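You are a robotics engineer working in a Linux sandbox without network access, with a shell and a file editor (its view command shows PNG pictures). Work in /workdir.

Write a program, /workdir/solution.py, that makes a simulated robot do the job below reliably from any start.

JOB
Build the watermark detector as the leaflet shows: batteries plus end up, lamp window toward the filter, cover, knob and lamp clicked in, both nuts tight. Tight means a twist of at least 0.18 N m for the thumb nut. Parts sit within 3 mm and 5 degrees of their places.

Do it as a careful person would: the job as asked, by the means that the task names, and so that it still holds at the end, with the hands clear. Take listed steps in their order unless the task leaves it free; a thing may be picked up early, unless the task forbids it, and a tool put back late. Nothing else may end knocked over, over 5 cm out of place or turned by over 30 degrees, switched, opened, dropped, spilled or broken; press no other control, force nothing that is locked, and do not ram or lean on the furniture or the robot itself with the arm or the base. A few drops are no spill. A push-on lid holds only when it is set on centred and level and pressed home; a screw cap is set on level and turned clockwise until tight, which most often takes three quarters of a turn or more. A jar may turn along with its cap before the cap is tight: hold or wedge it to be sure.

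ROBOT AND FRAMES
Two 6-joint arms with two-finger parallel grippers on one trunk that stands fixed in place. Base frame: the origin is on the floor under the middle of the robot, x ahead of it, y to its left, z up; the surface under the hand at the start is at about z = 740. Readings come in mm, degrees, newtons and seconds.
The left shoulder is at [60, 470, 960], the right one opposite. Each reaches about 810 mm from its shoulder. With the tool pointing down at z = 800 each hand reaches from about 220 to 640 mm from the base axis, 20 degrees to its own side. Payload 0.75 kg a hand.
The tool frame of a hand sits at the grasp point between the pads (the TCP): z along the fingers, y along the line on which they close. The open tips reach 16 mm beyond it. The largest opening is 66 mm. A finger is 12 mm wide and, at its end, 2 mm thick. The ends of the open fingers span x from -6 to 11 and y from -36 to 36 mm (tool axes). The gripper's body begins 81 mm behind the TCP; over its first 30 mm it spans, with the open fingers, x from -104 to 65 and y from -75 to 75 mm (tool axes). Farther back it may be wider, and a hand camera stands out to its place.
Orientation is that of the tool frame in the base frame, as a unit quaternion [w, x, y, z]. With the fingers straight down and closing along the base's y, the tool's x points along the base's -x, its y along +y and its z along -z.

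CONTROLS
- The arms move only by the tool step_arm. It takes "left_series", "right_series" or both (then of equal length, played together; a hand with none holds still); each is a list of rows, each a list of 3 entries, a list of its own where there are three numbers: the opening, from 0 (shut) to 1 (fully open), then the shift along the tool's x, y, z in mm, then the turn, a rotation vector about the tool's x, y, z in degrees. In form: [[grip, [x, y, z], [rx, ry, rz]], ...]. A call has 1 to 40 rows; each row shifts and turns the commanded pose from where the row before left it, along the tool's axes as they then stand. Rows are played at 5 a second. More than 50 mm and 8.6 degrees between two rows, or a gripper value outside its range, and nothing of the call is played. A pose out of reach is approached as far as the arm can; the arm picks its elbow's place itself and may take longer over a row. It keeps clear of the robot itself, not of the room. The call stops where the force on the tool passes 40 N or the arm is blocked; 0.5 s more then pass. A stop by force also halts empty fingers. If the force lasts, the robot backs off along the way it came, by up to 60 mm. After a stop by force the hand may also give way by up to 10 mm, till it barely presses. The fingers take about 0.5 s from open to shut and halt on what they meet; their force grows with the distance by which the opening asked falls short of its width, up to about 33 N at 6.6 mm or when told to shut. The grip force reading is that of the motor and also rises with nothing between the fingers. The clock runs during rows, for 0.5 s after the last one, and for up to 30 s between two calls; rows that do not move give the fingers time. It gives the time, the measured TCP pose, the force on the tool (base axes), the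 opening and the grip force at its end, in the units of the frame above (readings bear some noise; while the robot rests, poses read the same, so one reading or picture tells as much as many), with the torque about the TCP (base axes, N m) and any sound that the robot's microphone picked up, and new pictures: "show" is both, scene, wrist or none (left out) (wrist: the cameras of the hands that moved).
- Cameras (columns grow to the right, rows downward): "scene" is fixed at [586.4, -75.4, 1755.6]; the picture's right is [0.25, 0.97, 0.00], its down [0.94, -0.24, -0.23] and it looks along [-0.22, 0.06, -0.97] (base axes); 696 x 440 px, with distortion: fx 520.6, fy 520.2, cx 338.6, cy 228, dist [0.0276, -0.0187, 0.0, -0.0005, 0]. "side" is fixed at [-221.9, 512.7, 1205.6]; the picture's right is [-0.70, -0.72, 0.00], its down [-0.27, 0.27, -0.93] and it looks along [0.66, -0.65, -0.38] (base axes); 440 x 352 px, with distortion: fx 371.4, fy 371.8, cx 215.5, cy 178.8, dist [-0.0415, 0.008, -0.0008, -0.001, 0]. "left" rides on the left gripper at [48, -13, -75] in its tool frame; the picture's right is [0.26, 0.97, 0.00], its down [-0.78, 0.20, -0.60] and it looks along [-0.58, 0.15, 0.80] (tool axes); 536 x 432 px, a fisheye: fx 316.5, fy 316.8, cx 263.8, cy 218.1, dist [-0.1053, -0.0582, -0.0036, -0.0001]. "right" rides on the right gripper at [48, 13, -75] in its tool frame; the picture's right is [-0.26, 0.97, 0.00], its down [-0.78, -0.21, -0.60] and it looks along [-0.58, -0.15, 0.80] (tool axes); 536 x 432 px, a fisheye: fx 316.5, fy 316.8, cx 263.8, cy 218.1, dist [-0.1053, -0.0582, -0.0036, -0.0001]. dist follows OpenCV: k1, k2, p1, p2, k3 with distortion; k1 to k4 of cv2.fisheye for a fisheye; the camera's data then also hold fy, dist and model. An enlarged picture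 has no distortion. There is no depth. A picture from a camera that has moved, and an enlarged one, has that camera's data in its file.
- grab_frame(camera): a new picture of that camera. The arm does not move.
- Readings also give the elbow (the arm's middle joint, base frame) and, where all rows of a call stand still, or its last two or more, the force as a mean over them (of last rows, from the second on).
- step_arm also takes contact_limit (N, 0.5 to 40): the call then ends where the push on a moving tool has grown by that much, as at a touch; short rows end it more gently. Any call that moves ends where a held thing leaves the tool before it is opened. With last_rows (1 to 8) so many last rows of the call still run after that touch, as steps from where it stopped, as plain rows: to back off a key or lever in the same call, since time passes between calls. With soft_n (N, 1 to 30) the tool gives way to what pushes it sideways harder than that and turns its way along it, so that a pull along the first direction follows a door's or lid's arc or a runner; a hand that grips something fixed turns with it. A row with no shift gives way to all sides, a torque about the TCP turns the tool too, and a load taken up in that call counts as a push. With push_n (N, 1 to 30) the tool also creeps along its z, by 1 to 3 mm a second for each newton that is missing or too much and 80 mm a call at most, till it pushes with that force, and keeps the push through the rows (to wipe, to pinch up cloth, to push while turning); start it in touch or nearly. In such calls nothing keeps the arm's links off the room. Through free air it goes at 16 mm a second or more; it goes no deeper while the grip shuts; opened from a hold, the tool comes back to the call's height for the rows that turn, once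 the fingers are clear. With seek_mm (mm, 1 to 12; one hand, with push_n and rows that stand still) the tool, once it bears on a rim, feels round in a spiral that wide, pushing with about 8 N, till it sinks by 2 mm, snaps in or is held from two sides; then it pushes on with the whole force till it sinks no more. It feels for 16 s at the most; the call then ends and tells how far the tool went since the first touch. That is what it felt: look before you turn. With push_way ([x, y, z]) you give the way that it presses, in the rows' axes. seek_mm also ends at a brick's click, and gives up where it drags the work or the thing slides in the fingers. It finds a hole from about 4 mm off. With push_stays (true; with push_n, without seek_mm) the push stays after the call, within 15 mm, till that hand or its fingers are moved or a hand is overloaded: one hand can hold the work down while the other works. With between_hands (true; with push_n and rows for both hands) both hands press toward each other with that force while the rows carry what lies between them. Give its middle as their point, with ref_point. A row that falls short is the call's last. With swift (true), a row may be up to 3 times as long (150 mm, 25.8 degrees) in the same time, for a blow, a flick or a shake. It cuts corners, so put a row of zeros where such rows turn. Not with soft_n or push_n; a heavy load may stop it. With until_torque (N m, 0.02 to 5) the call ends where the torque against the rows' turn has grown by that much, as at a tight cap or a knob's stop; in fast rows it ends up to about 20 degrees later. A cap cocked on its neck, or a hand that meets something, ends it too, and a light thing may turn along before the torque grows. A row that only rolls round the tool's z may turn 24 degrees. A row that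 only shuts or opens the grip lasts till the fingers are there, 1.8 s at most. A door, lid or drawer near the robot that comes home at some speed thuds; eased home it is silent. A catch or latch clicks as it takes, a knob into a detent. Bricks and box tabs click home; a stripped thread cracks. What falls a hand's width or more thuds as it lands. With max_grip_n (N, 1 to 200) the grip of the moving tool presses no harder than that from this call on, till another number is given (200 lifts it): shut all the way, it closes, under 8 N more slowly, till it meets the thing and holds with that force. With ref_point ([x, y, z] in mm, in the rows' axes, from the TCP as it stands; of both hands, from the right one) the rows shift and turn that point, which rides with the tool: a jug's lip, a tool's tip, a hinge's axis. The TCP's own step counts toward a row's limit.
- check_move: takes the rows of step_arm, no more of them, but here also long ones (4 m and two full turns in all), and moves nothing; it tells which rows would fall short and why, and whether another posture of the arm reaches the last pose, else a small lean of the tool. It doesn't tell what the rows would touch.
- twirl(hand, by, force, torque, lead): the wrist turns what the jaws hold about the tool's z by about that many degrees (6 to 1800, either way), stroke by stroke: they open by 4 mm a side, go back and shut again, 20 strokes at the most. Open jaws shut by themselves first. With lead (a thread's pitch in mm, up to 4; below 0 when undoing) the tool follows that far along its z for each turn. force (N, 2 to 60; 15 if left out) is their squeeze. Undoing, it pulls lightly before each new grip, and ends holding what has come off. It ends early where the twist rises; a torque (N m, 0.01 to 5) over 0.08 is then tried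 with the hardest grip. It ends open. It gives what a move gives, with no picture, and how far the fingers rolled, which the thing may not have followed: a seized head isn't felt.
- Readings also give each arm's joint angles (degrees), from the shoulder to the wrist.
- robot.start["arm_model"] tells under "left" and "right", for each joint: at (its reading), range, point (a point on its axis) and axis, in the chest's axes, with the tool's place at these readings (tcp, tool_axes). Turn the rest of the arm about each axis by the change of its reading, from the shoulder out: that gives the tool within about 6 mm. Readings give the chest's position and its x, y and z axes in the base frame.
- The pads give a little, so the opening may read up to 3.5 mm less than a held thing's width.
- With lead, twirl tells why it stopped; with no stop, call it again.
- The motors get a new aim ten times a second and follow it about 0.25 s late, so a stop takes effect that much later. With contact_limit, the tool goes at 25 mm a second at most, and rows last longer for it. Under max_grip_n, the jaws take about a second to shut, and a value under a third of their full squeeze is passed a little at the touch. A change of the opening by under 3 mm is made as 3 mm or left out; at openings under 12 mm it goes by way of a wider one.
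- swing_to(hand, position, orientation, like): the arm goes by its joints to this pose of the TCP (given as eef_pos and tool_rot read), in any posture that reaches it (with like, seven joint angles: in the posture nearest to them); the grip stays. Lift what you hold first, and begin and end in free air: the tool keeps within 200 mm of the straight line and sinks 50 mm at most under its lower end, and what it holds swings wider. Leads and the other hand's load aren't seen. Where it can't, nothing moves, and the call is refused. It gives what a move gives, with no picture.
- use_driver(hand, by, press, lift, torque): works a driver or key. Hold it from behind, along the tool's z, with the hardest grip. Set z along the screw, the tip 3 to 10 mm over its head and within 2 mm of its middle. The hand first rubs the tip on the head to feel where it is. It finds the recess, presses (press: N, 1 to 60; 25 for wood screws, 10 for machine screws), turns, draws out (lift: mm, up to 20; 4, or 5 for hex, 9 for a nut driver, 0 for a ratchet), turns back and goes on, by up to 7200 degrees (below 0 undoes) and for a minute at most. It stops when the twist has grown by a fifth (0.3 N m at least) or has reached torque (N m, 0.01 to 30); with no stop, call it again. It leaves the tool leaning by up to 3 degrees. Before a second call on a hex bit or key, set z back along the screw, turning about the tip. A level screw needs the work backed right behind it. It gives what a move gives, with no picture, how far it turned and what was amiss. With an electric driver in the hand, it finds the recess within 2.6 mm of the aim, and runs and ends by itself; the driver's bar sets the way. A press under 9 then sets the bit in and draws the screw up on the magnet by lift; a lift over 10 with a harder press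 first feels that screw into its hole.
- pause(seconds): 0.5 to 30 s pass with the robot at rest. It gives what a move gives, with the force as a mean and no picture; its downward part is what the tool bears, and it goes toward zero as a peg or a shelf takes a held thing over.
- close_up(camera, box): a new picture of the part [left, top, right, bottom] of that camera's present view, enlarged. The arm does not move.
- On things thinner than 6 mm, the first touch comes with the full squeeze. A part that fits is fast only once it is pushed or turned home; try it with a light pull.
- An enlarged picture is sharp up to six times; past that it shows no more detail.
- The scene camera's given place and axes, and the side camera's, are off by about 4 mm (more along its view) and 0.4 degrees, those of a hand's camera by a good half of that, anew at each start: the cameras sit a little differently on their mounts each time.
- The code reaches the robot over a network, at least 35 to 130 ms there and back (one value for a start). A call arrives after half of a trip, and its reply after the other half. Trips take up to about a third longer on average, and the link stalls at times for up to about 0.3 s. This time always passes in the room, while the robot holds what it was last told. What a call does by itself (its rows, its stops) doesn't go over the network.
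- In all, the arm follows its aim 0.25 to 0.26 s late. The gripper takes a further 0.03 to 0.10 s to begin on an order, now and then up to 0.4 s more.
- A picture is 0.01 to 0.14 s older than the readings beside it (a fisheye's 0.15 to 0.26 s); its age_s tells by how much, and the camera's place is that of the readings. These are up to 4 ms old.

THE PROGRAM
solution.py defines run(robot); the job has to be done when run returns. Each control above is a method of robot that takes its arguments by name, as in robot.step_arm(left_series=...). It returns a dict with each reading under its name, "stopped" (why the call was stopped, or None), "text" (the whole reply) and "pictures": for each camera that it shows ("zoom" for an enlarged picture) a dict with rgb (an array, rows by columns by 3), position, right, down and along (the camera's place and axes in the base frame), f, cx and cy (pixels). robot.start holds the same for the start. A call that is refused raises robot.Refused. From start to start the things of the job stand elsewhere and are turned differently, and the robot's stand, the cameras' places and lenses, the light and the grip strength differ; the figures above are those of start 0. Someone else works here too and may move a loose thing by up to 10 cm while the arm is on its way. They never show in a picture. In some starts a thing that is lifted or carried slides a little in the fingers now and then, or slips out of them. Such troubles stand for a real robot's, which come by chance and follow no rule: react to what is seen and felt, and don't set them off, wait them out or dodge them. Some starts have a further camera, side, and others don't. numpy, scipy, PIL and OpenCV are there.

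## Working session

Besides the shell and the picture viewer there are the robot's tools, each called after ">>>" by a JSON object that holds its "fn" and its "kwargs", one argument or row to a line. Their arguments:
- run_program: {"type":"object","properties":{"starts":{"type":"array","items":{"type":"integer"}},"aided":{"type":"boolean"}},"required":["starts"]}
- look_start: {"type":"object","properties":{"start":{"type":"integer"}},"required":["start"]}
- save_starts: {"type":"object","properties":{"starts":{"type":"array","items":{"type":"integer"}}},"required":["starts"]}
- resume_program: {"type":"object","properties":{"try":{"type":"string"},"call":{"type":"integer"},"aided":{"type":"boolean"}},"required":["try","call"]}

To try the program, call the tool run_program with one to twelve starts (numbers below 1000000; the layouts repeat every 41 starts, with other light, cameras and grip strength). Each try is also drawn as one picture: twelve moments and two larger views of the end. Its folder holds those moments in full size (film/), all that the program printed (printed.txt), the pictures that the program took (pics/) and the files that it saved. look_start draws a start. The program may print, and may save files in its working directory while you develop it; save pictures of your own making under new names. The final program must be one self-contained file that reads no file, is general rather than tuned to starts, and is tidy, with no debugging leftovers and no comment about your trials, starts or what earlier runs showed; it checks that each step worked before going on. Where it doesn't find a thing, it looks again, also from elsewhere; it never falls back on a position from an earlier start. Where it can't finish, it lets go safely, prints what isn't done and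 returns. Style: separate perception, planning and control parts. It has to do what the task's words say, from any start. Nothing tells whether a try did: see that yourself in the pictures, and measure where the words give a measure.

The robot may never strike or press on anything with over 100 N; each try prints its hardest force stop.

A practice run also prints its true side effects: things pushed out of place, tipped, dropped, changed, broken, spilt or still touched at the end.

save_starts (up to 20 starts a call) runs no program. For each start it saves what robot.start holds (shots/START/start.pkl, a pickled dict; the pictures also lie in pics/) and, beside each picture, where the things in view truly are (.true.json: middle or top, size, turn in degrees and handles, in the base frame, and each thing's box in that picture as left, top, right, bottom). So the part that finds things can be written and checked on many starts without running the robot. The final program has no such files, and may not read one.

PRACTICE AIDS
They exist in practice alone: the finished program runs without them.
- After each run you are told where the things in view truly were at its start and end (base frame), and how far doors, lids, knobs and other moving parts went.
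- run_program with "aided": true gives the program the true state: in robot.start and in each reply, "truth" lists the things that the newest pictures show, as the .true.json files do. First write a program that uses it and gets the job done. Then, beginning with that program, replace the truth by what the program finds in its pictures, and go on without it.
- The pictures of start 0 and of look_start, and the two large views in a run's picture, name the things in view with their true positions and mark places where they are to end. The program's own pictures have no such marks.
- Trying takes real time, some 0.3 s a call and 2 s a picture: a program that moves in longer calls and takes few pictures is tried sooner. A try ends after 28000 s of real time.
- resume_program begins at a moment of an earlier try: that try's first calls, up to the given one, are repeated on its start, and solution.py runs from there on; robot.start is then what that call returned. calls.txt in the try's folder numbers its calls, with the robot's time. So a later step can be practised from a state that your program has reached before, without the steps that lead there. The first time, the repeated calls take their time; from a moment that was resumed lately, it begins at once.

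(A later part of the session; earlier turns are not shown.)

```bash
cd /workdir && cat src/d_tracking.py
```

```text
# ======================================================================================
# Perception: pictures, and one Kalman filter over the arms, the cameras and the things
# ======================================================================================

CAMERA_MOUNT = {"left": [48, -13, -75, -31.17, -23.95, 72.44], "right": [48, 13, -75, -25.67, -33.39, 100.8]}
HAND_PLAY = np.array([1.0, 1.0, 1.0, 0.25, 0.25, 0.25])
WOOD_HUE = np.array([0.15, 0.23])
DIRECTIONS = 8


def on_table(spread, twist):
    """The doubt about a thing that stands flat on something."""
    return [spread, spread, 0.05, 0.05, 0.05, twist]


def tones_of(rgb):
    """Log red over green, log green over blue, and log green."""
    logs = np.log(np.asarray(rgb, np.float32) + 6)
    return np.stack([logs[..., 0] - logs[..., 1], logs[..., 1] - logs[..., 2], logs[..., 1]], axis=-1)


def colours_of(rgb, wood):
    """For each colour name, which pixels may be of it; `wood` is the tone of the table."""
    tones = tones_of(rgb) - wood
    red, yellow, light = tones[..., 0] + WOOD_HUE[0], tones[..., 1] + WOOD_HUE[1], tones[..., 2]
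    grey = (abs(red) < 0.08) & (abs(yellow) < 0.12)
    return {
        "wood": (red > 0.075) & (red < 0.33) & (yellow > np.maximum(0.12, 0.9 * red)) & (yellow < 0.42) & (light > -1.3),
        "blue": (yellow < 0.06) & (red + yellow < np.where(light < -0.4, 0.07, -0.09)),
        "red": (red > 0.33) & (yellow < 0.55 * red),
        "orange": (red > 0.19) & (yellow > 0.9 * red) & (red + yellow > 0.5),
        "yellow": (yellow > 0.5) & (red < 0.5 * yellow),
        "brass": (yellow > np.where(light > 0.35, 0.1, 0.4)) & (red < 0.55 * yellow),
        "green": (red < -0.05) & (yellow > 0.15),
        "grey": grey,
        "dark": grey & (light < 0.1) | (light < -0.6) & (abs(red - 0.1) < 0.2) & (yellow < 0.35),
        "pale": (abs(red - 0.05) < 0.12) & (abs(yellow - 0.12) < 0.18) & (light > -0.7),
        "clear": (abs(red) < 0.11) & (abs(yellow - 0.11) < 0.13) & (abs(light) < 0.45),
    }


class View:
    """One picture, with its lens and the frame of the camera that took it."""

    def __init__(self, picture, camera):
        self.camera = camera
        self.image = cv2.GaussianBlur(picture["rgb"].astype(np.float32), (0, 0), 0.8)
        self.focal = np.array([picture["f"], picture.get("fy", picture["f"])])
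        self.centre = np.array([picture["cx"], picture["cy"]])
        self.dist = np.array(picture.get("dist", np.zeros(4)))
        self.fisheye = picture.get("model") == "fisheye"
        self.valid = np.zeros(self.image.shape[:2], bool)
        self.valid[4:-4, 4:-4] = True
        if self.fisheye:
            rows, columns = np.indices(self.valid.shape)
            self.valid &= np.hypot(columns - self.centre[0], rows - self.centre[1]) < 0.8 * self.focal[0]
        self.slopes = [cv2.Sobel(self.image, -1, 1 - k, k) / 8 for k in (0, 1)]
        self.grain = max(0.5, np.median(np.linalg.norm(self.slopes[0], axis=2)[self.valid]))
        self._edge_maps = {}

    def pixels(self, points):
        """Where points of the camera's frame show."""
        flat = points[:, :2] / np.maximum(points[:, 2:], 1.0)
        square = (flat**2).sum(axis=1, keepdims=True) + 1e-12
        if self.fisheye:
            angle = np.arctan(np.sqrt(square))
            bent = angle * np.polyval([*self.dist[::-1], 1.0], np.minimum(angle, 1.05) ** 2)
            flat = flat * bent / np.sqrt(square)
        else:
            flat = flat * np.polyval([self.dist[1], self.dist[0], 1.0], np.minimum(square, 1.5))
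        return flat * self.focal + self.centre

    def project(self, points):
        return self.pixels(apply(inverse(self.camera.pose()), np.atleast_2d(points)))

    def cells(self, pixels):
        """Row and column indices, kept inside the picture."""
        whole = np.rint(pixels).astype(int)
        return whole[..., 1].clip(0, self.valid.shape[0] - 1), whole[..., 0].clip(0, self.valid.shape[1] - 1)

    def colours_at(self, points):
        return self.image[self.cells(self.project(points))]

    def edge_maps(self, blur):
        """For each direction, how near each pixel is to an edge across that direction."""
        if not self._edge_maps:
            across, down = self.slopes
            xx, xy, yy = (across**2).sum(axis=2), (across * down).sum(axis=2), (down**2).sum(axis=2)
            angles = np.arange(DIRECTIONS, dtype=np.float32)[:, None, None] * np.float32(np.pi / DIRECTIONS)
            steep = np.sqrt(abs(xx * np.cos(angles) ** 2 + xy * np.sin(2 * angles) + yy * np.sin(angles) ** 2))
            around = np.array([cv2.blur(layer, (9, 9)) for layer in steep])
            sharp = steep - np.maximum(1.5 * np.roll(steep, DIRECTIONS // 2, axis=0), around) - np.float32(self.grain)
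            sharp = np.clip(sharp / np.float32(2 + self.grain), 0, 1) * self.valid
            self._edge_maps[0] = [cv2.dilate(layer, np.ones((3, 3))) for layer in sharp]
        if blur not in self._edge_maps:
            self._edge_maps[blur] = np.array([cv2.GaussianBlur(layer, (0, 0), blur) for layer in self._edge_maps[0]])
        return self._edge_maps[blur]

    def edge_scores(self, pixels, normals, blur):
        """How well each of several sets of pixels lies on edges with the given normals."""
        layers = np.rint(np.arctan2(normals[:, 1], normals[:, 0]) / np.pi * DIRECTIONS).astype(int) % DIRECTIONS
        nearness = self.edge_maps(blur)[(layers, *self.cells(pixels))]
        return np.minimum(nearness * max(1.0, blur / 1.8), 1.0).mean(axis=-1)

    def nearest_edges(self, pixels, normals, spread):
        """The distance along each normal to the likeliest edge, and how clear that edge is."""
        reach = np.ceil(2.5 * spread) + 2
        steps = np.arange(-reach, reach + 0.1, 0.5)
        places = pixels[:, None] + steps[:, None] * normals[:, None]
        sideways = (normals[:, ::-1] * [1, -1])[:, None]
        profile = sum(cv2.remap(self.image, (places + k * sideways).astype(np.float32), None, cv2.INTER_CUBIC,
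                                borderMode=cv2.BORDER_REPLICATE) for k in (-1.5, 0.0, 1.5)) / 3
        steep = np.linalg.norm(profile[:, 2:] - profile[:, :-2], axis=2)
        before, here, after = steep[:, :-2], steep[:, 1:-1], steep[:, 2:]
        peak = (here > before) & (here >= after)
        offsets = steps[2:-2] + peak * 0.25 * (before - after) / np.minimum(before - 2 * here + after, -1e-6)
        clear = peak * np.clip((here - 1.5 * self.grain) / (2.5 + self.grain), 0, 1)
        best = np.arange(len(pixels)), (clear * here**0.3 * np.exp(-0.22 * (offsets / spread) ** 2)).argmax(axis=1)
        return offsets[best], clear[best]


class Frame:
    """A pose within a parent frame. The filter shifts and turns it along the parent's axes."""
    freedoms = 6

    def __init__(self, parent, local):
        self.parent, self.local, self.slot = parent, local, None

    def base(self):
        return self.parent.pose() if self.parent else np.eye(4)

    def pose(self):
        return self.base() @ self.local

    def moved(self, local, step):
        after = turn(*step[3:]) @ local
        after[:3, 3] = local[:3, 3] + step[:3]
        return after

    def twists(self):
        """How the world's origin would shift, and the world turn, with each freedom."""
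        axes, spins = self.base()[:3, :3], np.radians(self.base()[:3, :3])
        return np.block([[axes, np.cross(self.pose()[:3, 3], spins.T).T], [np.zeros((3, 3)), spins]])

    def chain(self):
        return [self] + (self.parent.chain() if self.parent else [])


class Joints(Frame):
    """An arm whose joints lie off their readings by an offset and by a sag under gravity."""
    freedoms = 12

    def __init__(self, side):
        super().__init__(None, np.zeros(self.freedoms))
        self.side, self.readings, self.loads = side, np.zeros(6), np.zeros(6)

    def read(self, readings):
        self.readings, self.loads = readings, -jacobian(self.side, readings)[2] / 10

    def angles(self):
        return self.readings + self.local[:6] + self.local[6:] * self.loads

    def readings_for(self, pose):
        angles = joint_angles(self.side, pose)
        return angles - self.local[:6] + self.local[6:] * jacobian(self.side, angles)[2] / 10

    def pose(self):
        return tool_pose(self.side, self.angles())

    def moved(self, local, step):
        return local + step

    def twists(self):
        rates = jacobian(self.side, self.angles())
        spins = np.radians(rates[3:])
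        twists = np.r_[rates[:3] + np.cross(self.pose()[:3, 3], spins.T).T, spins]
        return np.c_[twists, twists * self.loads]


class Thing(Frame):
    """A thing on the table (no parent), in a hand or on another thing."""

    def __init__(self, kind, parent, local):
        super().__init__(parent, local)
        self.kind, self.shape = kind, kind.shape

    def middle(self):
        return apply(self.pose(), self.kind.middle)


class Hand(Frame):
    """The true tool frame, which has some play about where the joints put it."""

    def __init__(self, side):
        super().__init__(Joints(side), np.eye(4))
        self.side, self.joints = side, self.parent
        self.camera = Frame(self, pose_of(CAMERA_MOUNT[side]))
        self.shape, self.seen_at = fingers_shape(FULL_GAP), np.zeros(6)

    def readings_for(self, pose):
        return self.joints.readings_for(pose @ inverse(self.local))


class Tracker:
    """Keeps all frames with their joint uncertainty, and corrects them by the edges in pictures."""

    def __init__(self):
        self.covariance, self.frames, self.things = np.zeros((0, 0)), [], []
        self.random = np.random.default_rng(0)
        self.hands = {side: Hand(side) for side in SIDES}
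        for hand in self.hands.values():
            self.add(hand.joints, [1.0, 1.0, 1.0, 2.0, 2.0, 2.0, 0.0, 0.6, 0.8, 0.8, 0.8, 0.0])
            self.add(hand, HAND_PLAY)
            self.add(hand.camera, [2.0, 2.0, 2.5, 0.2, 0.2, 0.2])

    def add(self, frame, doubt):
        frame.slot = len(self.covariance) + np.arange(frame.freedoms)
        self.covariance = np.pad(self.covariance, (0, frame.freedoms))
        self.frames.append(frame)
        if isinstance(frame, Thing):
            self.things.append(frame)
        self.loosen(frame, doubt)
        return frame

    def remove(self, thing):
        self.things.remove(thing)
        self.frames.remove(thing)
        self.covariance = np.delete(np.delete(self.covariance, thing.slot, 0), thing.slot, 1)
        for frame in self.frames:
            frame.slot = frame.slot - thing.freedoms * (frame.slot[0] > thing.slot[0])

    def loosen(self, frame, doubt):
        self.covariance[frame.slot, frame.slot] += np.square(doubt)

    def attach(self, thing, parent, doubt, pose=None):
        """Makes a thing ride on another frame from now on."""
        pose = thing.pose() if pose is None else pose
        thing.parent = parent
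        thing.local = inverse(thing.base()) @ pose
        self.covariance[thing.slot, :] = self.covariance[:, thing.slot] = 0.0
        self.loosen(thing, doubt)

    def renew_play(self, hand):
        """Forgets a hand's play as far as the arm has moved since its last picture."""
        kept = 0.97 * np.exp(-np.linalg.norm(hand.joints.readings - hand.seen_at) / 25)
        hand.local, hand.seen_at = pose_of(kept * six_of(hand.local)), hand.joints.readings
        self.covariance[hand.slot, :] *= kept
        self.covariance[:, hand.slot] *= kept
        self.loosen(hand, HAND_PLAY * np.sqrt(1 - kept**2))

    def snapshot(self):
        return self.covariance.copy(), [frame.local for frame in self.frames]

    def restore(self, snapshot):
        self.covariance = snapshot[0].copy()
        for frame, local in zip(self.frames, snapshot[1]):
            frame.local = local

    def in_sight(self, view, body, points):
        """Which of a body's own points show in a view."""
        pose, eye = body.pose(), view.camera.pose()[:3, 3]
        world = apply(pose, points)
        shown = view.valid[view.cells(view.project(world))]
        bearings = unit(world - eye)
        screens = [thing for thing in self.things if thing.kind.opaque or thing is body]
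        for screen in dict.fromkeys(screens + [body, view.camera.parent or body]):
            place = screen.pose()
            outline = unit(apply(place, screen.shape.corners()) - eye)
            axis = unit(outline.mean(axis=0))
            behind = shown & (bearings @ axis > (outline @ axis).min() - 0.002)
            if behind.any():
                back = inverse(place)
                for solid in screen.shape.solids:
                    shown[behind] &= ~solid.hides(apply(back, world[behind]), apply(back, eye),
                                                  -0.15 if screen is body else 0.8)
        return shown

    def visible_edges(self, view, body):
        points, tangents = body.shape.edges((inverse(body.pose()) @ view.camera.pose())[:3, 3])
        shown = self.in_sight(view, body, points)
        return points[shown], tangents[shown]

    def wood_near(self, view, point):
        """The tone of the bare table round a point, which tells the colour of the light there."""
        around = np.concatenate([ring(radius, 24) for radius in np.geomspace(25, 300, 16)]) + point[:2]
        around = np.c_[around, np.full(len(around), TABLE)]
        around = around[self.in_sight(view, Thing(TABLE_TOP, None, np.eye(4)), around)][:90]
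        return np.median(tones_of(view.colours_at(around)), axis=0) if len(around) else np.r_[WOOD_HUE, 4.9]

    def colour_score(self, view, thing):
        """The share of a thing's visible patches that have the colour they should."""
        eye = (inverse(thing.pose()) @ view.camera.pose())[:3, 3]
        patches = [(colour, point) for colour, normal, points in thing.shape.patches for point in points
                   if unit(eye - point) @ normal > 0.12]
        points = np.array([point for _, point in patches])
        colours = colours_of(view.colours_at(apply(thing.pose(), points)), self.wood_near(view, thing.middle()))
        right = np.array([colours[colour][k] for k, (colour, _) in enumerate(patches)])
        shown = self.in_sight(view, thing, points)
        return right[shown].sum() / max(shown.sum(), 2)

    def linearise(self, view, body, points, tangents):
        """The pixels of edge points, their normals, and how the pixels move with the state."""
        pose, to_camera = body.pose(), inverse(view.camera.pose())
        world = apply(pose, points)
        pixels, *nudged = [view.pixels(apply(to_camera, world + step)) for step in np.r_[[[0, 0, 0]], 0.1 * np.eye(3)]]
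        rates = np.stack([10 * (moved - pixels) for moved in nudged], axis=2)
        normals = unit(np.einsum("nij,nj->ni", rates, tangents @ pose[:3, :3].T))[:, ::-1] * [-1, 1]
        twists = np.zeros((6, len(self.covariance)))
        for frame in set(body.chain()) ^ set(view.camera.chain()):
            twists[:, frame.slot] = frame.twists() * (1 if frame in body.chain() else -1)
        return pixels, normals, np.concatenate([rates, np.cross(world[:, None], rates)], axis=2), twists

    def search(self, view, pixels, normals, rates, doubt):
        """Tries many twists within a covariance; returns the one that best lays pixels on edges."""
        values, vectors = np.linalg.eigh(doubt)
        root = vectors * np.sqrt(values.clip(0))
        some = slice(None, None, max(1, len(pixels) // 110))
        moves = (rates[some] @ root).reshape(-1, 6)
        values, vectors = np.linalg.eigh(moves.T @ moves / len(moves))
        tries = 1.3 * self.random.standard_normal((int(np.clip(40 * np.sqrt(1 + values / 3).prod(), 300, 9000)), 6))
        tries[0] = 0.0
        for blur in (4.0, 4.0, 2.0, 2.0, 2.0):
            scores = view.edge_scores(pixels[some] + (tries @ moves.T).reshape(len(tries), -1, 2), normals[some], blur)
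            best = tries[np.argsort(0.002 * (tries**2).sum(axis=1) - scores)[:25]]
            steps = self.random.standard_normal((600, 6)) * np.minimum(0.5, 0.35 * blur / np.sqrt(values.clip(1e-9)))
            tries = np.r_[best, np.repeat(best, 24, axis=0) + steps @ vectors.T]
        return root @ best[0]

    def align(self, view, body, doubt=None, needed=0.55, search=True):
        """Fits a body's edges to a view. Returns the share that match, or 0 if the fit is refused."""
        edges = self.visible_edges(view, body)
        if len(edges[0]) < 16:
            return 0.0
        before = self.snapshot()
        if doubt is not None:
            self.loosen(body, doubt)
        pixels, normals, rates, twists = self.linearise(view, body, *edges)
        prior = twists @ self.covariance @ twists.T
        gain = self.covariance @ twists.T
        involved = set(body.chain()) | set(view.camera.chain())

        def move(pull, frames):
            for frame, local in zip(self.frames, before[1]):
                if frame in frames:
                    frame.local = frame.moved(local, gain[frame.slot] @ pull)

        pull = np.zeros(6)
        if search and np.einsum("nij,jk,nik->n", rates, prior, rates).mean() > 2.5**2:
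            pull = np.linalg.pinv(prior, rcond=1e-14) @ self.search(view, pixels, normals, rates, prior)
        for k, spread in enumerate((2.5, 1.8, 1.3, 1.0, 0.8, 0.8)):
            move(pull, involved)
            edges = self.visible_edges(view, body) if k in (0, 3) else edges
            if len(edges[0]) < 16:
                self.restore(before)
                return 0.0
            pixels, normals, rates, _ = self.linearise(view, body, *edges)
            offsets, clear = view.nearest_edges(pixels, normals, spread)
            rows = np.einsum("ni,nij->nj", normals, rates)
            noise = 0.4**2 + 0.15**2 * (rows[:, :3] ** 2).sum(axis=1)
            weights = clear / (1 + (offsets / (1.5 * spread)) ** 2) ** 2 / noise * min(0.5, 50 / len(rows))
            information = rows.T @ (rows * weights[:, None])
            blend = np.linalg.inv(np.eye(6) + information @ prior)
            pull = blend @ (rows.T @ (weights * offsets) + information @ prior @ pull)
        share = np.mean((offsets**2 < 6 * noise) & (clear > 0.25))
        if share < needed or pull @ prior @ pull > 40:
            self.restore(before)
            return 0.0
        move(pull, self.frames)
        self.covariance -= gain @ blend @ information @ gain.T
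        self.covariance = (self.covariance + self.covariance.T) / 2
        return share
```

```bash
cd /workdir && cat src/g_control.py src/h_job.py
```

```text
# ======================================================================================
# Control: one soft arm with friction in its joints
# ======================================================================================

FRICTION = np.array([0.15, 0.58, 0.5, 0.25, 0.32, 0.3])
FRICTION_BY_LOAD = np.array([0.0, 0.74, 0.0, 0.0, 0.0, 0.0])
DROOP = np.array([0.0, 0.86, 0.0, 0.0, -0.07, 0.0])
DROOP_BY_LOAD = np.array([0.0, -1.69, 0.0, 0.0, 0.0, 0.0])
STIFFNESS = np.array([2.7, 4.0, 3.7, 1.5, 2.5, 1.0])
ROW_SHIFT, ROW_TURN = 44.0, 8.0


class Trouble(Exception):
    """A step did not go as it should."""


class Stopped(Trouble):
    """The robot ended a move early."""


def joint_readings(side, reply):
    """An arm's joint angles, made finer by its pose reading."""
    mirror = -1 if side == "left" else 1
    rough = np.delete(reply[f"{side}_joint angles"], 2) * [mirror, 1, 1, mirror, 1, mirror]
    pose, axes = tool_pose(side, rough), Rotation.from_quat(np.roll(reply[f"{side}_tool_rot"], -1))
    miss = np.r_[reply[f"{side}_eef_pos"] - pose[:3, 3], (axes * Rotation.from_matrix(pose[:3, :3].T)).as_rotvec(degrees=True)]
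    weights = np.repeat([0.6, 0.9], 3)
    rates = jacobian(side, rough) * weights[:, None]
    return rough + np.linalg.solve(rates.T @ rates + np.eye(6), rates.T @ (miss * weights))


def rows_needed(first, second):
    step = six_of(inverse(first) @ second)
    return max(np.linalg.norm(step[:3]) / ROW_SHIFT, np.linalg.norm(step[3:]) / ROW_TURN)


class Arm:
    """Moves a hand to true poses. Each joint's command leads its aim by the lag that it has shown."""

    def __init__(self, robot, hand):
        self.robot, self.hand, self.side = robot, hand, hand.side
        self.opening, self.parked = FULL_GAP, False
        self.heading, self.learned = np.zeros(6), np.zeros((3, 6))
        self.take(robot.start)
        self.command = self.readings

    def take(self, reply):
        self.reply, self.readings = reply, joint_readings(self.side, reply)
        self.gap, self.force = reply[f"{self.side}_finger_gap"], np.array(reply[f"{self.side}_ft_force"])
        self.hand.joints.read(self.readings)
        self.hand.shape = fingers_shape(self.gap)

    def lag(self, readings):
        """How far the command must lie from where the joints are to come to rest."""
        loads = -jacobian(self.side, readings)[2] / 10
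        return (DROOP + DROOP_BY_LOAD * loads + self.heading * (FRICTION + FRICTION_BY_LOAD * loads)
                + self.learned[self.heading.astype(int), range(6)])

    def play(self, commands, **options):
        """Sends joint commands as rows of tool steps."""
        rows = []
        for command in commands:
            command = np.clip(command, JOINT_LOW + [1, 1, 0, 1, -5, 1], JOINT_HIGH - 0.4)
            count = 1 + int(rows_needed(tool_pose(self.side, self.command), tool_pose(self.side, command)))
            poses = [tool_pose(self.side, q) for q in np.linspace(self.command, command, count + 1)]
            steps = [six_of(inverse(first) @ second).tolist() for first, second in zip(poses, poses[1:])]
            rows += [[self.opening / FULL_GAP, step[:3], step[3:]] for step in steps]
            self.command = command
        self.parked = False
        for first in range(0, len(rows), 40):
            self.take(self.robot.step_arm(**{f"{self.side}_series": rows[first:first + 40]}, **options))
            if self.reply["stopped"]:
                self.command, self.heading = self.readings, np.zeros(6)
                raise Stopped(self.reply["stopped"])

    def steer(self, aims, learn=True):
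        """Takes the joints through a series of readings."""
        commands, anchor, turned_at = [], self.readings, self.readings
        command = self.command
        for aim in aims:
            moves = abs(aim - anchor) > 0.02
            heading = np.where(moves, np.sign(aim - anchor), self.heading)
            turned_at, self.heading = np.where(heading != self.heading, anchor, turned_at), heading
            anchor = np.where(moves, aim, anchor)
            command = np.where(moves, aim + self.lag(aim), command)
            commands.append(command)
        self.play(commands + commands[-1:])
        if learn:
            travel = (self.readings - turned_at) * self.heading
            miss = (self.command - self.readings - self.lag(self.readings)).clip(-0.6, 0.6)
            self.learned[self.heading.astype(int), range(6)] += 0.5 * miss * (travel > 0.06)

    def move(self, poses, pace=0.8, learn=True):
        """Goes through true tool poses, gently at both ends of the way."""
        stops = [self.readings] + [self.hand.readings_for(pose) for pose in poses]
        stops = np.concatenate([np.linspace(a, b, 2 + int(abs(a - b).max() / 4)) for a, b in zip(stops, stops[1:])])
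        tools = [tool_pose(self.side, q) for q in stops]
        marks = np.cumsum([0] + [rows_needed(a, b) + 1e-9 for a, b in zip(tools, tools[1:])])
        count = int(np.ceil(marks[-1] / pace + min(3.0, 8 * marks[-1])))
        speeds = np.minimum(np.minimum(np.arange(count), np.arange(count)[::-1]) + 0.6, 3)
        self.steer(np.array([np.interp(np.cumsum(speeds) / speeds.sum() * marks[-1], marks, joint) for joint in stops.T]).T, learn)

    def glide(self, pose, pace=0.3, learn=True):
        """Goes to a true tool pose along a straight line."""
        start = self.hand.pose()
        step = six_of(inverse(start) @ pose)
        self.move([start @ pose_of(share * step) for share in np.linspace(0, 1, 2 + int(np.linalg.norm(step) / 10))[1:]], pace, learn)

    def rates_at(self, point):
        """How a point that rides on the hand shifts, and the hand turns, for a degree of each joint."""
        rates = jacobian(self.side, self.hand.joints.angles())
        rates[:3] += np.cross(np.radians(rates[3:].T), point - self.hand.pose()[:3, 3]).T
        return rates

    def miss(self, frame, goal):
        """By how much a frame on the hand would miss a goal in x, y and yaw if only the shoulder lowered it."""
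        pose = frame.pose()
        arc, way = self.rates_at(pose[:3, 3])[:3, 1], goal[:3, 3] - pose[:3, 3]
        return np.r_[way[:2] - arc[:2] * way[2] / arc[2], six_of(goal @ inverse(pose))[5]]

    def trim(self, frame, goal, within, tries=8):
        """Takes out a small miss with the wrist's joints, which stick the least."""
        for _ in range(tries):
            miss = self.miss(frame, goal)
            if np.hypot(*miss[:2]) < within[0] and abs(miss[2]) < within[1]:
                return True
            rates = self.rates_at(frame.pose()[:3, 3])[[0, 1, 5], 3:]
            step = np.r_[0, 0, 0, np.linalg.solve(rates, miss).clip(-3, 3)]
            step[3:] *= np.linalg.norm(rates * step[3:] / np.array(within)[[0, 0, 1], None], axis=0) > 0.55
            heading = np.where(step != 0, np.sign(step), self.heading)
            onward, self.heading = heading == self.heading, heading
            wanted = self.readings + step + self.lag(self.readings)
            least = self.command + 0.5 * step
            self.play([np.where((step == 0) | onward & ((wanted - least) * heading < 0), least, wanted)])
        return False

    def dip(self, depth):
        """Lowers the hand by its shoulder alone."""
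        self.steer([self.readings + np.eye(6)[1] * depth / -jacobian(self.side, self.readings)[2, 1]], learn=False)

    def relax(self):
        """Takes the strain off the joints where they stand."""
        self.heading = np.zeros(6)
        self.play([self.readings + self.lag(self.readings) + self.learned[1:].mean(axis=0)])

    def set_fingers(self, opening, **options):
        self.opening = float(opening)
        self.play([self.command] * 2, **options)

    def swing(self, pose):
        """Goes to a pose of the readings by the robot's own joint move, which also resets its command."""
        mirror = -1 if self.side == "left" else 1
        like = np.insert(joint_angles(self.side, pose) * [mirror, 1, 1, mirror, 1, mirror], 2, 0.0)
        self.take(self.robot.swing_to(hand=self.side, position=pose[:3, 3].tolist(), like=like.tolist(),
                                      orientation=np.roll(Rotation.from_matrix(pose[:3, :3]).as_quat(), 1).tolist()))
        self.command, self.heading = self.readings, np.zeros(6)

    def picture(self):
        return self.robot.grab_frame(camera=self.side)["pictures"][self.side]
# ======================================================================================
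# The job
# ======================================================================================


class Job:
    """Builds the detector step by step."""

    def __init__(self, robot):
        self.robot, self.scene = robot, Scene()
        self.tracker, self.eyes = self.scene.tracker, Eyes(robot, self.scene)
        self.arms = {side: Arm(robot, hand) for side, hand in self.tracker.hands.items()}
        self.fitted = {}

    def look(self, arm, focus=None):
        return self.eyes.look(arm.hand, arm.picture(), focus)

    def held(self, arm):
        return next((thing for thing in self.scene.things if thing.parent is arm.hand), None)

    def travel(self, arm, goal):
        for other in self.arms.values():
            if other is not arm:
                self.park(other)
        part = self.held(arm)
        load = apply(part.local, skin_of(part.kind)) if part else np.zeros((0, 3))
        path = Planner(self.scene, part).path(arm.side, arm.hand.pose(), goal, max(arm.gap, arm.opening), load)
        if path is None:
            raise Trouble("no free path")
        arm.move(path)

    def park(self, arm):
        if not arm.parked:
            self.travel(arm, PARKED[arm.side])
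            arm.parked = True

    def calibrate(self, arm):
        """Looks at the kit in a few postures, from which the tracker learns the arm's errors."""
        toward = self.scene.case.pose()[:2, 3] - SHOULDER[arm.side][:2]
        bearing = np.degrees(np.arctan2(toward[1], toward[0]))
        for radius, height, tilt, roll in ((440, 960, 15, 0), (510, 910, 0, 50), (510, 910, 0, -50)):
            place = SHOULDER[arm.side][:2] + unit(toward) * min(radius, np.hypot(*toward))
            self.travel(arm, upright(*place, bearing + roll, height) @ turn(y=180 - tilt))
            self.look(arm, self.scene.case)

    def grip(self, arm, thing, grasp):
        """Closes a hand on a thing."""
        over = max(12.0, thing.shape.corners()[:, 2].max() - thing.kind.grip_height + 4)
        arm.opening = opening_for(grasp.width, PICK_ROOM)
        self.travel(arm, shift(z=over + 22) @ thing.pose() @ grasp.tool)
        if not self.look(arm, thing):
            raise Trouble(f"the {thing.kind.name} is not where it was")
        arm.glide(shift(z=over) @ thing.pose() @ grasp.tool)
        arm.glide(shift(z=1) @ thing.pose() @ grasp.tool)
        self.look(arm, thing)
        goal = thing.pose() @ grasp.tool
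        for _ in range(3):
            height = arm.hand.pose()[2, 3] - goal[2, 3]
            if height < -1.8:
                arm.glide(shift(z=4) @ goal)
            arm.trim(arm.hand, goal, (0.8, 1.5), 4)
            if abs(height) < 1.2:
                break
            arm.dip(max(0, arm.hand.pose()[2, 3] - goal[2, 3]))
        arm.set_fingers(0)
        if not -7 < arm.gap - grasp.width < 3:
            raise Trouble(f"the fingers missed the {thing.kind.name}")

    def pick(self, arm, part, grasp):
        self.grip(arm, part, grasp)
        self.tracker.attach(part, arm.hand, [1.0, 1.0, 0.5, 1.0, 1.0, 2.0])
        arm.glide(shift(z=30) @ arm.hand.pose())
        if not self.look(arm, part):
            raise Trouble(f"the {part.kind.name} is not in the hand")

    def release(self, arm, part, parent, room):
        self.tracker.attach(part, parent, [1, 1, 1, 1, 1, 2])
        arm.set_fingers(opening_for(arm.gap + 2, room))
        top = apply(part.pose(), part.shape.corners())[:, 2].max()
        arm.glide(shift(z=top + TIP + 18 - arm.hand.pose()[2, 3]) @ arm.hand.pose())

    def lower(self, arm, part, goal):
        """Lowers a held part straight to a goal, till it bears on something."""
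        arm.glide(goal @ inverse(part.local), 0.2, learn=False)
        for extra in (1.5, 3.0):
            if part.pose()[2, 3] > goal[2, 3] + 0.3:
                arm.glide(shift(z=-extra) @ goal @ inverse(part.local), learn=False)

    def set_down(self, arm, part, goal):
        self.travel(arm, shift(z=20) @ goal @ inverse(part.local))
        self.look(arm, part)
        self.lower(arm, part, goal)
        self.release(arm, part, None, PICK_ROOM)
        self.tracker.attach(part, None, on_table(2, 2), upright(*part.pose()[:2, 3], yaw_of(part.pose()), TABLE))
        if not self.look(arm, part):
            raise Trouble(f"the {part.kind.name} does not stand where it was put")

    def enter(self, arm, part, socket, seat):
        """Brings a held part's foot into the mouth of its socket."""
        def mouth(height=0.0):
            return self.scene.case.pose() @ shift(z=socket.mouth - socket.seat + height) @ seat

        self.travel(arm, mouth(22) @ inverse(part.local))
        for attempt in range(5):
            self.look(arm, part)
            arm.glide(mouth(4) @ inverse(part.local))
            self.look(arm, part)
            arm.trim(part, mouth(), (0.3, 10 if part.kind.is_round else 0.35))
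            arm.dip(part.pose()[2, 3] - mouth(-4)[2, 3])
            if part.pose()[2, 3] > mouth(-2.5)[2, 3]:
                arm.dip(part.pose()[2, 3] - mouth(-6)[2, 3])
            self.look(arm, part)
            if part.pose()[2, 3] < mouth(-2.5)[2, 3]:
                return
            arm.glide(mouth(14) @ inverse(part.local))
        raise Trouble(f"the {part.kind.name} does not go in")

    def slide_case(self, step):
        case = self.scene.case
        planner, goal = Planner(self.scene, case), shift(*step) @ case.pose()
        _, side, grasp = planner.picks(CASE, goal, planner.picks(CASE, case.pose()))[0]
        arm = self.arms[side]
        self.grip(arm, case, grasp)
        start, before = arm.hand.pose(), case.pose()
        arm.glide(shift(*(step + 8 * unit(step))) @ start, 0.15, learn=False)
        arm.relax()
        self.tracker.attach(case, None, on_table(4, 3), shift(*(arm.hand.pose() - start)[:2, 3]) @ before)
        arm.set_fingers(opening_for(grasp.width, PICK_ROOM))
        arm.glide(shift(z=95) @ arm.hand.pose())
        self.look(arm, case)

    def begin(self):
        for side, arm in self.arms.items():
            arm.swing(PARKED[side])
            arm.parked = True
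        self.eyes.survey([socket.kind for socket in SOCKETS])
        for arm in self.arms.values():
            self.calibrate(arm)

    def make_room(self):
        planner = Planner(self.scene, self.scene.case)
        step, in_way = planner.station(SOCKETS)
        swept = planner.swept_by(self.scene.case.pose(), step)
        for part in in_way:
            planner = Planner(self.scene, part)
            _, side, grasp = planner.route(part, None, swept)
            self.pick(self.arms[side], part, grasp)
            self.set_down(self.arms[side], part, planner.set_down(part.kind, side, Grasp(inverse(part.local), grasp.width, 0), [], swept))
        if step.any():
            self.slide_case(step)

    def fetch(self, socket):
        while True:
            routes = [(route, part) for part in self.scene.loose_parts() if part.kind is socket.kind
                      for route in [Planner(self.scene, part).route(part, socket)] if route]
            (cost, side, grasp), part = min(routes, key=lambda option: option[0][0])
            arm = self.arms[side]
            self.pick(arm, part, grasp)
            planner, grasp = Planner(self.scene, part), Grasp(inverse(part.local), grasp.width, 0)
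            if cost < 10:
                return arm, part, planner.entry(side, grasp, socket)[1]
            fitting = sorted(planner.fitting_grasps(socket), key=lambda option: option[0])
            self.set_down(arm, part, planner.set_down(part.kind, side, grasp, fitting))

    def fit(self, socket):
        arm, part, seat = self.fetch(socket)
        self.enter(arm, part, socket, seat)
        self.lower(arm, part, self.scene.case.pose() @ seat)
        self.look(arm, part)
        self.release(arm, part, self.scene.case, RELEASE_ROOM)
        self.look(arm, part)
        self.fitted[socket] = part


def run(robot):
    job = Job(robot)
    job.begin()
    job.make_room()
    for socket in SOCKETS[:3]:
        job.fit(socket)
```

```bash
cd /workdir && cat src/e_survey.py
```

```text
# ======================================================================================
# Perception: finding the kit on the table
# ======================================================================================

MAP_CORNER, MAP_SIZE = np.array([-100.0, -700.0]), np.array([1100, 1400])
CELL = 2


def fill(grid, corners, value, cell=1):
    """Paints the convex hull of some table points into a map."""
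    hull = cv2.convexHull(np.rint((corners[:, :2] - MAP_CORNER)[:, ::-1] * 16 / cell).astype(np.int32))
    return cv2.fillConvexPoly(grid, hull, value, shift=4)


def look_up(grid, points, cell=1):
    cells = np.rint((points[..., :2] - MAP_CORNER) / cell).astype(int)
    return grid[cells[..., 0].clip(0, grid.shape[0] - 1), cells[..., 1].clip(0, grid.shape[1] - 1)]


def disc(radius):
    return cv2.getStructuringElement(cv2.MORPH_ELLIPSE, (2 * radius + 1,) * 2)


def blobs(mask):
    """The middle and the area of each patch of a mask."""
    contours = cv2.findContours(cv2.morphologyEx(mask, cv2.MORPH_CLOSE, disc(2)), cv2.RETR_EXTERNAL, cv2.CHAIN_APPROX_NONE)[0]
    sums = [cv2.moments(cv2.convexHull(contour)) for contour in contours]
    return [(np.array([m["m01"], m["m10"]]) / m["m00"] * CELL + MAP_CORNER, m["m00"] * CELL**2) for m in sums if m["m00"] > 20]


def thick_spots(mask):
    """The middle and the radius of each thick place of a mask."""
    depth = cv2.distanceTransform(cv2.morphologyEx(mask, cv2.MORPH_CLOSE, disc(9)), cv2.DIST_L2, 5)
    weight = cv2.GaussianBlur(depth, (0, 0), 2) + 6 * cv2.GaussianBlur(mask.astype(np.float32), (0, 0), 14)
    cells = np.argwhere((weight == cv2.dilate(weight, disc(6))) & (depth > 1.9))
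    return [(cell * CELL + MAP_CORNER, depth[tuple(cell)] * CELL) for cell in cells]


def table_edge(tones, seen, first, last):
    """The row between two rows of a top view at which the table begins."""
    steps = (tones[4:] - tones[:-4])[first:last]
    known = (seen[4:] & seen[:-4])[first:last]
    jumps = [np.linalg.norm(np.median(step[ok], axis=0) * [3, 3, 1]) if ok.sum() > 30 else 0 for step, ok in zip(steps, known)]
    strong = np.flatnonzero(np.array(jumps) > max(0.1, 0.5 * max(jumps)))
    return first + (strong[-1] + 2 if len(strong) else 0)


def wood_field(tones, usable):
    """The smooth run of the wood's tone over a top view."""
    x, y = np.meshgrid(np.linspace(-1, 1, tones.shape[0]).clip(-0.5, 0.45), np.linspace(-1, 1, tones.shape[1]).clip(-0.8, 0.8), indexing="ij")
    terms = np.stack([x**i * y**k for i in range(3) for k in range(5 - i)], axis=-1)
    some = usable & (np.indices(usable.shape) % 4 == 0).all(axis=0)
    misses = tones[some] - np.median(tones[some], axis=0)
    for scale in (0.3, 0.2, 0.15, 0.1, 0.07, 0.05, 0.04):
        weights = 1 / (1 + ((misses * [1, 1, 0.3] / scale) ** 2).sum(axis=1, keepdims=True))
        factors = np.linalg.lstsq(terms[some] * weights, tones[some] * weights, rcond=1e-3)[0]
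        misses = tones[some] - terms[some] @ factors
    return terms @ factors


class TopView:
    """A picture laid flat on the table top: where the table is, and where it is bare."""

    def __init__(self, view, table=None):
        self.eye = view.camera.pose()[:3, 3]
        x, y = np.indices(MAP_SIZE // CELL) * CELL + MAP_CORNER[:, None, None]
        pixels = view.project(np.c_[x.ravel(), y.ravel(), np.full(x.size, TABLE)]).reshape(*x.shape, 2)
        self.seen = view.valid[view.cells(pixels)]
        rgb = cv2.remap(view.image, pixels.astype(np.float32), None, cv2.INTER_LINEAR)
        tones, self.table = tones_of(rgb), table
        if table is None:
            self.table = np.zeros(x.shape, np.uint8)
            near = table_edge(tones, self.seen & (abs(y) < 400), 110, 215)
            right = table_edge(tones.transpose(1, 0, 2), (self.seen & (x > x[near, 0]) & (x < 700)).T, 0, 200)
            self.table[near:, right:] = x[near:, right:] < 800
        self.colours = colours_of(rgb, wood_field(tones, self.seen & (self.table > 0) & (x < 640)))
        contrast = tones - tones_of(cv2.medianBlur(rgb.astype(np.uint8), 25))
        black = (contrast[..., 2] < -0.35) & (contrast[..., :2].sum(axis=2) < -0.03)
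        self.bare = cv2.morphologyEx(self.table & self.colours["wood"] & self.seen & ~black, cv2.MORPH_OPEN, disc(1))

    def flatten(self, points):
        """Where on the table points in the air seem to lie."""
        return self.eye + (points - self.eye) * (self.eye[2] - TABLE) / np.maximum(self.eye[2] - points[..., 2:], 20)

    def raise_to(self, place, height):
        return place + (self.eye[:2] - place) * height / (self.eye[2] - TABLE)

    def silhouette(self, bodies):
        mask = np.zeros_like(self.table)
        for body in bodies:
            for solid in body.shape.solids:
                fill(mask, self.flatten(apply(body.pose(), solid.corners)), 1, CELL)
        return mask

    def unexplained(self, bodies):
        """What lies on the table besides some bodies."""
        mask = self.table & self.seen & (1 - self.bare) & (1 - cv2.dilate(self.silhouette(bodies), disc(2)))
        return cv2.morphologyEx(mask, cv2.MORPH_OPEN, disc(1))

    def leaflet_pose(self):
        """The pose of the board that best parts paper from bare wood along its lower border."""
        border = np.array([(x, 0, 0, 1) for x in np.linspace(-200, 200, 13)]
                          + [(210 * side, y, -side, 0) for side in (-1, 1) for y in (8, 20, 32, 44)], float)
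        points = np.r_[border[:, :2] + 7 * border[:, 2:], border[:, :2] - 7 * border[:, 2:]]
        points = np.c_[points, LEAFLET_SLOPE * points[:, 1].clip(0)]
        signs = np.repeat([1.0, -1.0], len(border))
        paper = cv2.GaussianBlur(self.seen * self.table - 2 * self.bare.astype(np.float32), (0, 0), 2.5)
        places = np.array(list(itertools.product(range(500, 800, 5), range(-400, 400, 8), [0])), float)
        best = 0.4, None
        for yaw in np.arange(-120, -59, 1.5):
            turned = apply(upright(0, 0, yaw, TABLE), points)
            scores = (look_up(paper, self.flatten(turned + places[:, None]), CELL) * signs).mean(axis=1)
            if scores.max() > best[0]:
                best = scores.max(), upright(*places[scores.argmax(), :2], yaw, TABLE)
        return best[1]


@dataclass
class Match:
    score: float
    kind: Kind
    pose: np.ndarray
    view: View


class Finder:
    """Finds things in a view; `enlarge(point, radius)` gives a nearer view of a ball."""

    def __init__(self, tracker, view, enlarge):
        self.tracker, self.view, self.enlarge, self.top = tracker, view, enlarge, TopView(view)

    def unexplained(self):
        return self.top.unexplained(self.tracker.things + self.view.camera.chain()[1:2])

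    def sweep(self, view, thing, rest, reach):
        """Turns and shifts a thing on its support till its edges fit a view best."""
        kind, origin = thing.kind, thing.local @ inverse(rest)
        period = 360 / kind.turns if lean_of(rest) < 1 else 360
        steps = np.array(list(itertools.product(np.arange(-reach, reach + 0.1, 1.5), repeat=2)))
        best = -1.0, thing.local
        for yaw in [0] if period < 90 else np.arange(0, period, min(6, 300 / kind.radius)):
            thing.local = origin @ turn(z=yaw) @ rest
            points, tangents = self.tracker.visible_edges(view, thing)
            if len(points) > 16:
                some = slice(None, None, 1 + len(points) // 130)
                pixels, normals, rates, _ = self.tracker.linearise(view, thing, points[some], tangents[some])
                scores = view.edge_scores(pixels + (rates[..., :2] @ steps.T).transpose(2, 0, 1), normals, 2.0)
                if scores.max() > best[0]:
                    best = scores.max(), shift(*steps[scores.argmax()]) @ thing.local
        thing.local = best[1]

    def match(self, kind, pose, rest, strange, reach=9):
        """Fits a kind of thing near a pose, and scores its edges, colours and free outline."""
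        tracker, view = self.tracker, self.enlarge(apply(pose, kind.middle), kind.radius + reach + 15)
        before = tracker.snapshot()
        thing = tracker.add(Thing(kind, None, pose), on_table(200, 4))
        self.sweep(view, thing, rest, reach)
        swept, matches = tracker.snapshot(), []
        for yaw in (0, 180)[:1 + (kind.turns == 1)]:
            tracker.restore(swept)
            thing.local = thing.local @ turn(z=yaw)
            score = tracker.align(view, thing, needed=0.4, search=False) * (0.4 + 0.6 * tracker.colour_score(view, thing))
            matches.append(Match(score, kind, thing.local, view))
        silhouette = self.top.silhouette([thing])
        border = cv2.dilate(silhouette, disc(4)) > cv2.dilate(silhouette, disc(2))
        tracker.remove(thing)
        tracker.restore(before)
        best = max(matches, key=lambda match: match.score)
        best.score *= 1 - strange[border].sum() / (1 + border.sum())
        return best

    def adopt(self, match):
        thing = self.tracker.add(Thing(match.kind, None, match.pose), on_table(200, 6))
        self.tracker.align(match.view, thing, needed=0.0, search=False)
        self.tracker.loosen(thing, on_table(2, 0.7))
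        return thing

    def case(self):
        """The best match for the case, or None."""
        blue = self.top.colours["blue"] & self.top.table
        matches = [self.match(CASE, shift(*self.top.raise_to(place, DECK / 2), TABLE), np.eye(4), blue, 27)
                   for place, radius in thick_spots(cv2.morphologyEx(blue, cv2.MORPH_OPEN, disc(4))) if radius > 48]
        return max((match for match in matches if match.score > 0.4), key=lambda match: match.score, default=None)

    def matches_at(self, place, area, kinds, strange, tumbled):
        """The matches at a place for those of some kinds that would cover about an area, if given."""
        for kind in dict.fromkeys(kinds):
            for rest in kind.rests()[:None if tumbled else 1]:
                floor = STAND_FLOOR * (kind is FILTER and lean_of(rest) < 1)
                pose = shift(*self.top.raise_to(place, floor + apply(rest, kind.middle)[2]), TABLE + floor) @ rest
                covered = self.top.silhouette([Thing(kind, None, pose)]).sum() * CELL**2
                if area is None or 0.7 * covered - 450 < area < 1.25 * covered + 900:
                    yield self.match(kind, pose, rest, strange, 18 if area is None else 12)

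    def parts(self, kinds, near, tumbled=False):
        """Adds the parts that it finds, looking near a point first; returns the missing kinds."""
        missing = list(kinds)
        self.all = []
        for crowded in (False, True):
            strange, matches = self.unexplained(), []
            spots = [(place, None) for place, _ in thick_spots(strange)] if crowded else blobs(strange)
            for place, area in sorted(spots, key=lambda spot: np.hypot(*(spot[0] - near)))[:len(missing) + 8]:
                if all(sum(match.kind is kind and match.score > 0.6 for match in matches) >= missing.count(kind) for kind in missing):
                    break
                here = sorted(self.matches_at(place, area, missing, strange, tumbled), key=lambda match: -match.score)
                self.all.append(here)
                matches += here[:1]
            for match in sorted(matches, key=lambda match: -match.score):
                silhouette = self.top.silhouette([Thing(match.kind, None, match.pose)]) > 0
                if match.score > 0.36 and match.kind in missing and self.unexplained()[silhouette].mean() > 0.2:
                    self.adopt(match)
                    missing.remove(match.kind)
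        return missing


class Scene:
    """What is known of the table and of the things on it."""

    def __init__(self):
        self.tracker = Tracker()
        self.things, self.case = self.tracker.things, None
        self.table = np.zeros(MAP_SIZE // CELL, np.uint8)
        self.ground = np.full(MAP_SIZE, TABLE, np.float32)

    def of_kind(self, kind):
        return [thing for thing in self.things if thing.kind is kind]

    def loose_parts(self):
        return [thing for thing in self.things if thing.parent is None and thing.kind not in (CASE, STAND, LEAFLET)]

    def chart(self, finder):
        """Takes the table's outline from an overview, and whatever else is there as an obstacle."""
        self.table = finder.top.table & finder.top.seen
        clutter = cv2.dilate(cv2.morphologyEx(finder.unexplained(), cv2.MORPH_OPEN, disc(3)), disc(6))
        self.ground = TABLE + CLUTTER_HEIGHT * np.kron(clutter, np.ones((CELL, CELL), np.float32))
        self.ground[:int(TRUNK_FRONT - MAP_CORNER[0])] = TRUNK_TOP


class Eyes:
    """Keeps the scene up to date from the robot's cameras."""

    def __init__(self, robot, scene):
        self.robot, self.scene, self.tracker = robot, scene, scene.tracker
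        picture = robot.start["pictures"]["scene"]
        pose = shift(*picture["position"])
        pose[:3, :3] = Rotation.from_matrix(np.c_[picture["right"], picture["down"], picture["along"]]).as_matrix()
        self.camera = self.tracker.add(Frame(None, pose), [8, 8, 0, 0, 0, 0.5])
        self.overview, self.enlargements = None, []

    def enlarge(self, point, radius):
        """An enlarged view of the scene camera that holds a ball."""
        distance = apply(inverse(self.camera.pose()), point)[2]
        size = np.array(self.overview.valid.shape[::-1])
        for view in self.enlargements:
            if (abs(view.project(point)[0] - size / 2) + radius * view.focal / distance < size / 2).all():
                return view
        half = size / 2 * np.clip(max(0.5, 2 * radius / size[1]) * self.overview.focal[0] / distance, 1 / 6, 0.9)
        middle = self.overview.project(point)[0].clip(half + 1, size - half - 1)
        reply = self.robot.close_up(camera="scene", box=np.r_[middle - half, middle + half].tolist())
        self.enlargements.append(View(reply["pictures"]["zoom"], self.camera))
        return self.enlargements[-1]

    def survey(self, kinds):
        """Finds the case and the loose parts afresh, with the arms parked. Returns the missing kinds."""
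        scene, tracker = self.scene, self.tracker
        self.overview = View(self.robot.grab_frame(camera="scene")["pictures"]["scene"], self.camera)
        self.enlargements = []
        for thing in scene.loose_parts() + scene.of_kind(LEAFLET):
            tracker.remove(thing)
        finder = Finder(tracker, self.overview, self.enlarge)
        leaflet, case = finder.top.leaflet_pose(), finder.case()
        if leaflet is not None:
            tracker.add(Thing(LEAFLET, None, leaflet), on_table(5, 1))
        if case is None:
            return [CASE]
        if scene.case is None:
            scene.case = finder.adopt(case)
        elif np.linalg.norm(six_of(inverse(scene.case.pose()) @ case.pose)) > 6:
            tracker.attach(scene.case, None, on_table(4, 1), case.pose)
        missing = finder.parts(kinds, case.pose[:2, 3])
        if not scene.of_kind(STAND):
            for upright_filter in scene.of_kind(FILTER):
                tracker.add(Thing(STAND, None, shift(z=-STAND_FLOOR) @ upright_filter.pose()), on_table(8, 2))
        scene.chart(finder)
        return missing

    def look(self, hand, picture, focus=None):
        """Corrects everything in a hand's picture. Returns whether the thing in focus was seen."""
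        scene, tracker, view = self.scene, self.tracker, View(picture, hand.camera)
        tracker.renew_play(hand)
        if not any(thing.parent is hand for thing in scene.things):
            tracker.align(view, hand, needed=0.7)
        seen = {scene.case: tracker.align(view, scene.case, on_table(0.3, 0.1), 0.7) or tracker.align(view, scene.case, on_table(6, 3), 0.65)}
        for thing in scene.loose_parts() + scene.of_kind(STAND):
            if thing is not focus and np.linalg.norm(thing.middle() - hand.camera.pose()[:3, 3]) < 330:
                tracker.align(view, thing, on_table(0.3, 0.3), 0.75)
        if focus is not None and focus not in seen:
            doubts = [on_table(1, 1), on_table(7, 10)] if focus.parent is None else [[0.5] * 3 + [0.8] * 3, [3] * 3 + [7] * 3]
            seen[focus] = tracker.align(view, focus, doubts[0], 0.7) or tracker.align(view, focus, doubts[1], 0.6)
        return bool(seen.get(focus, True))
```

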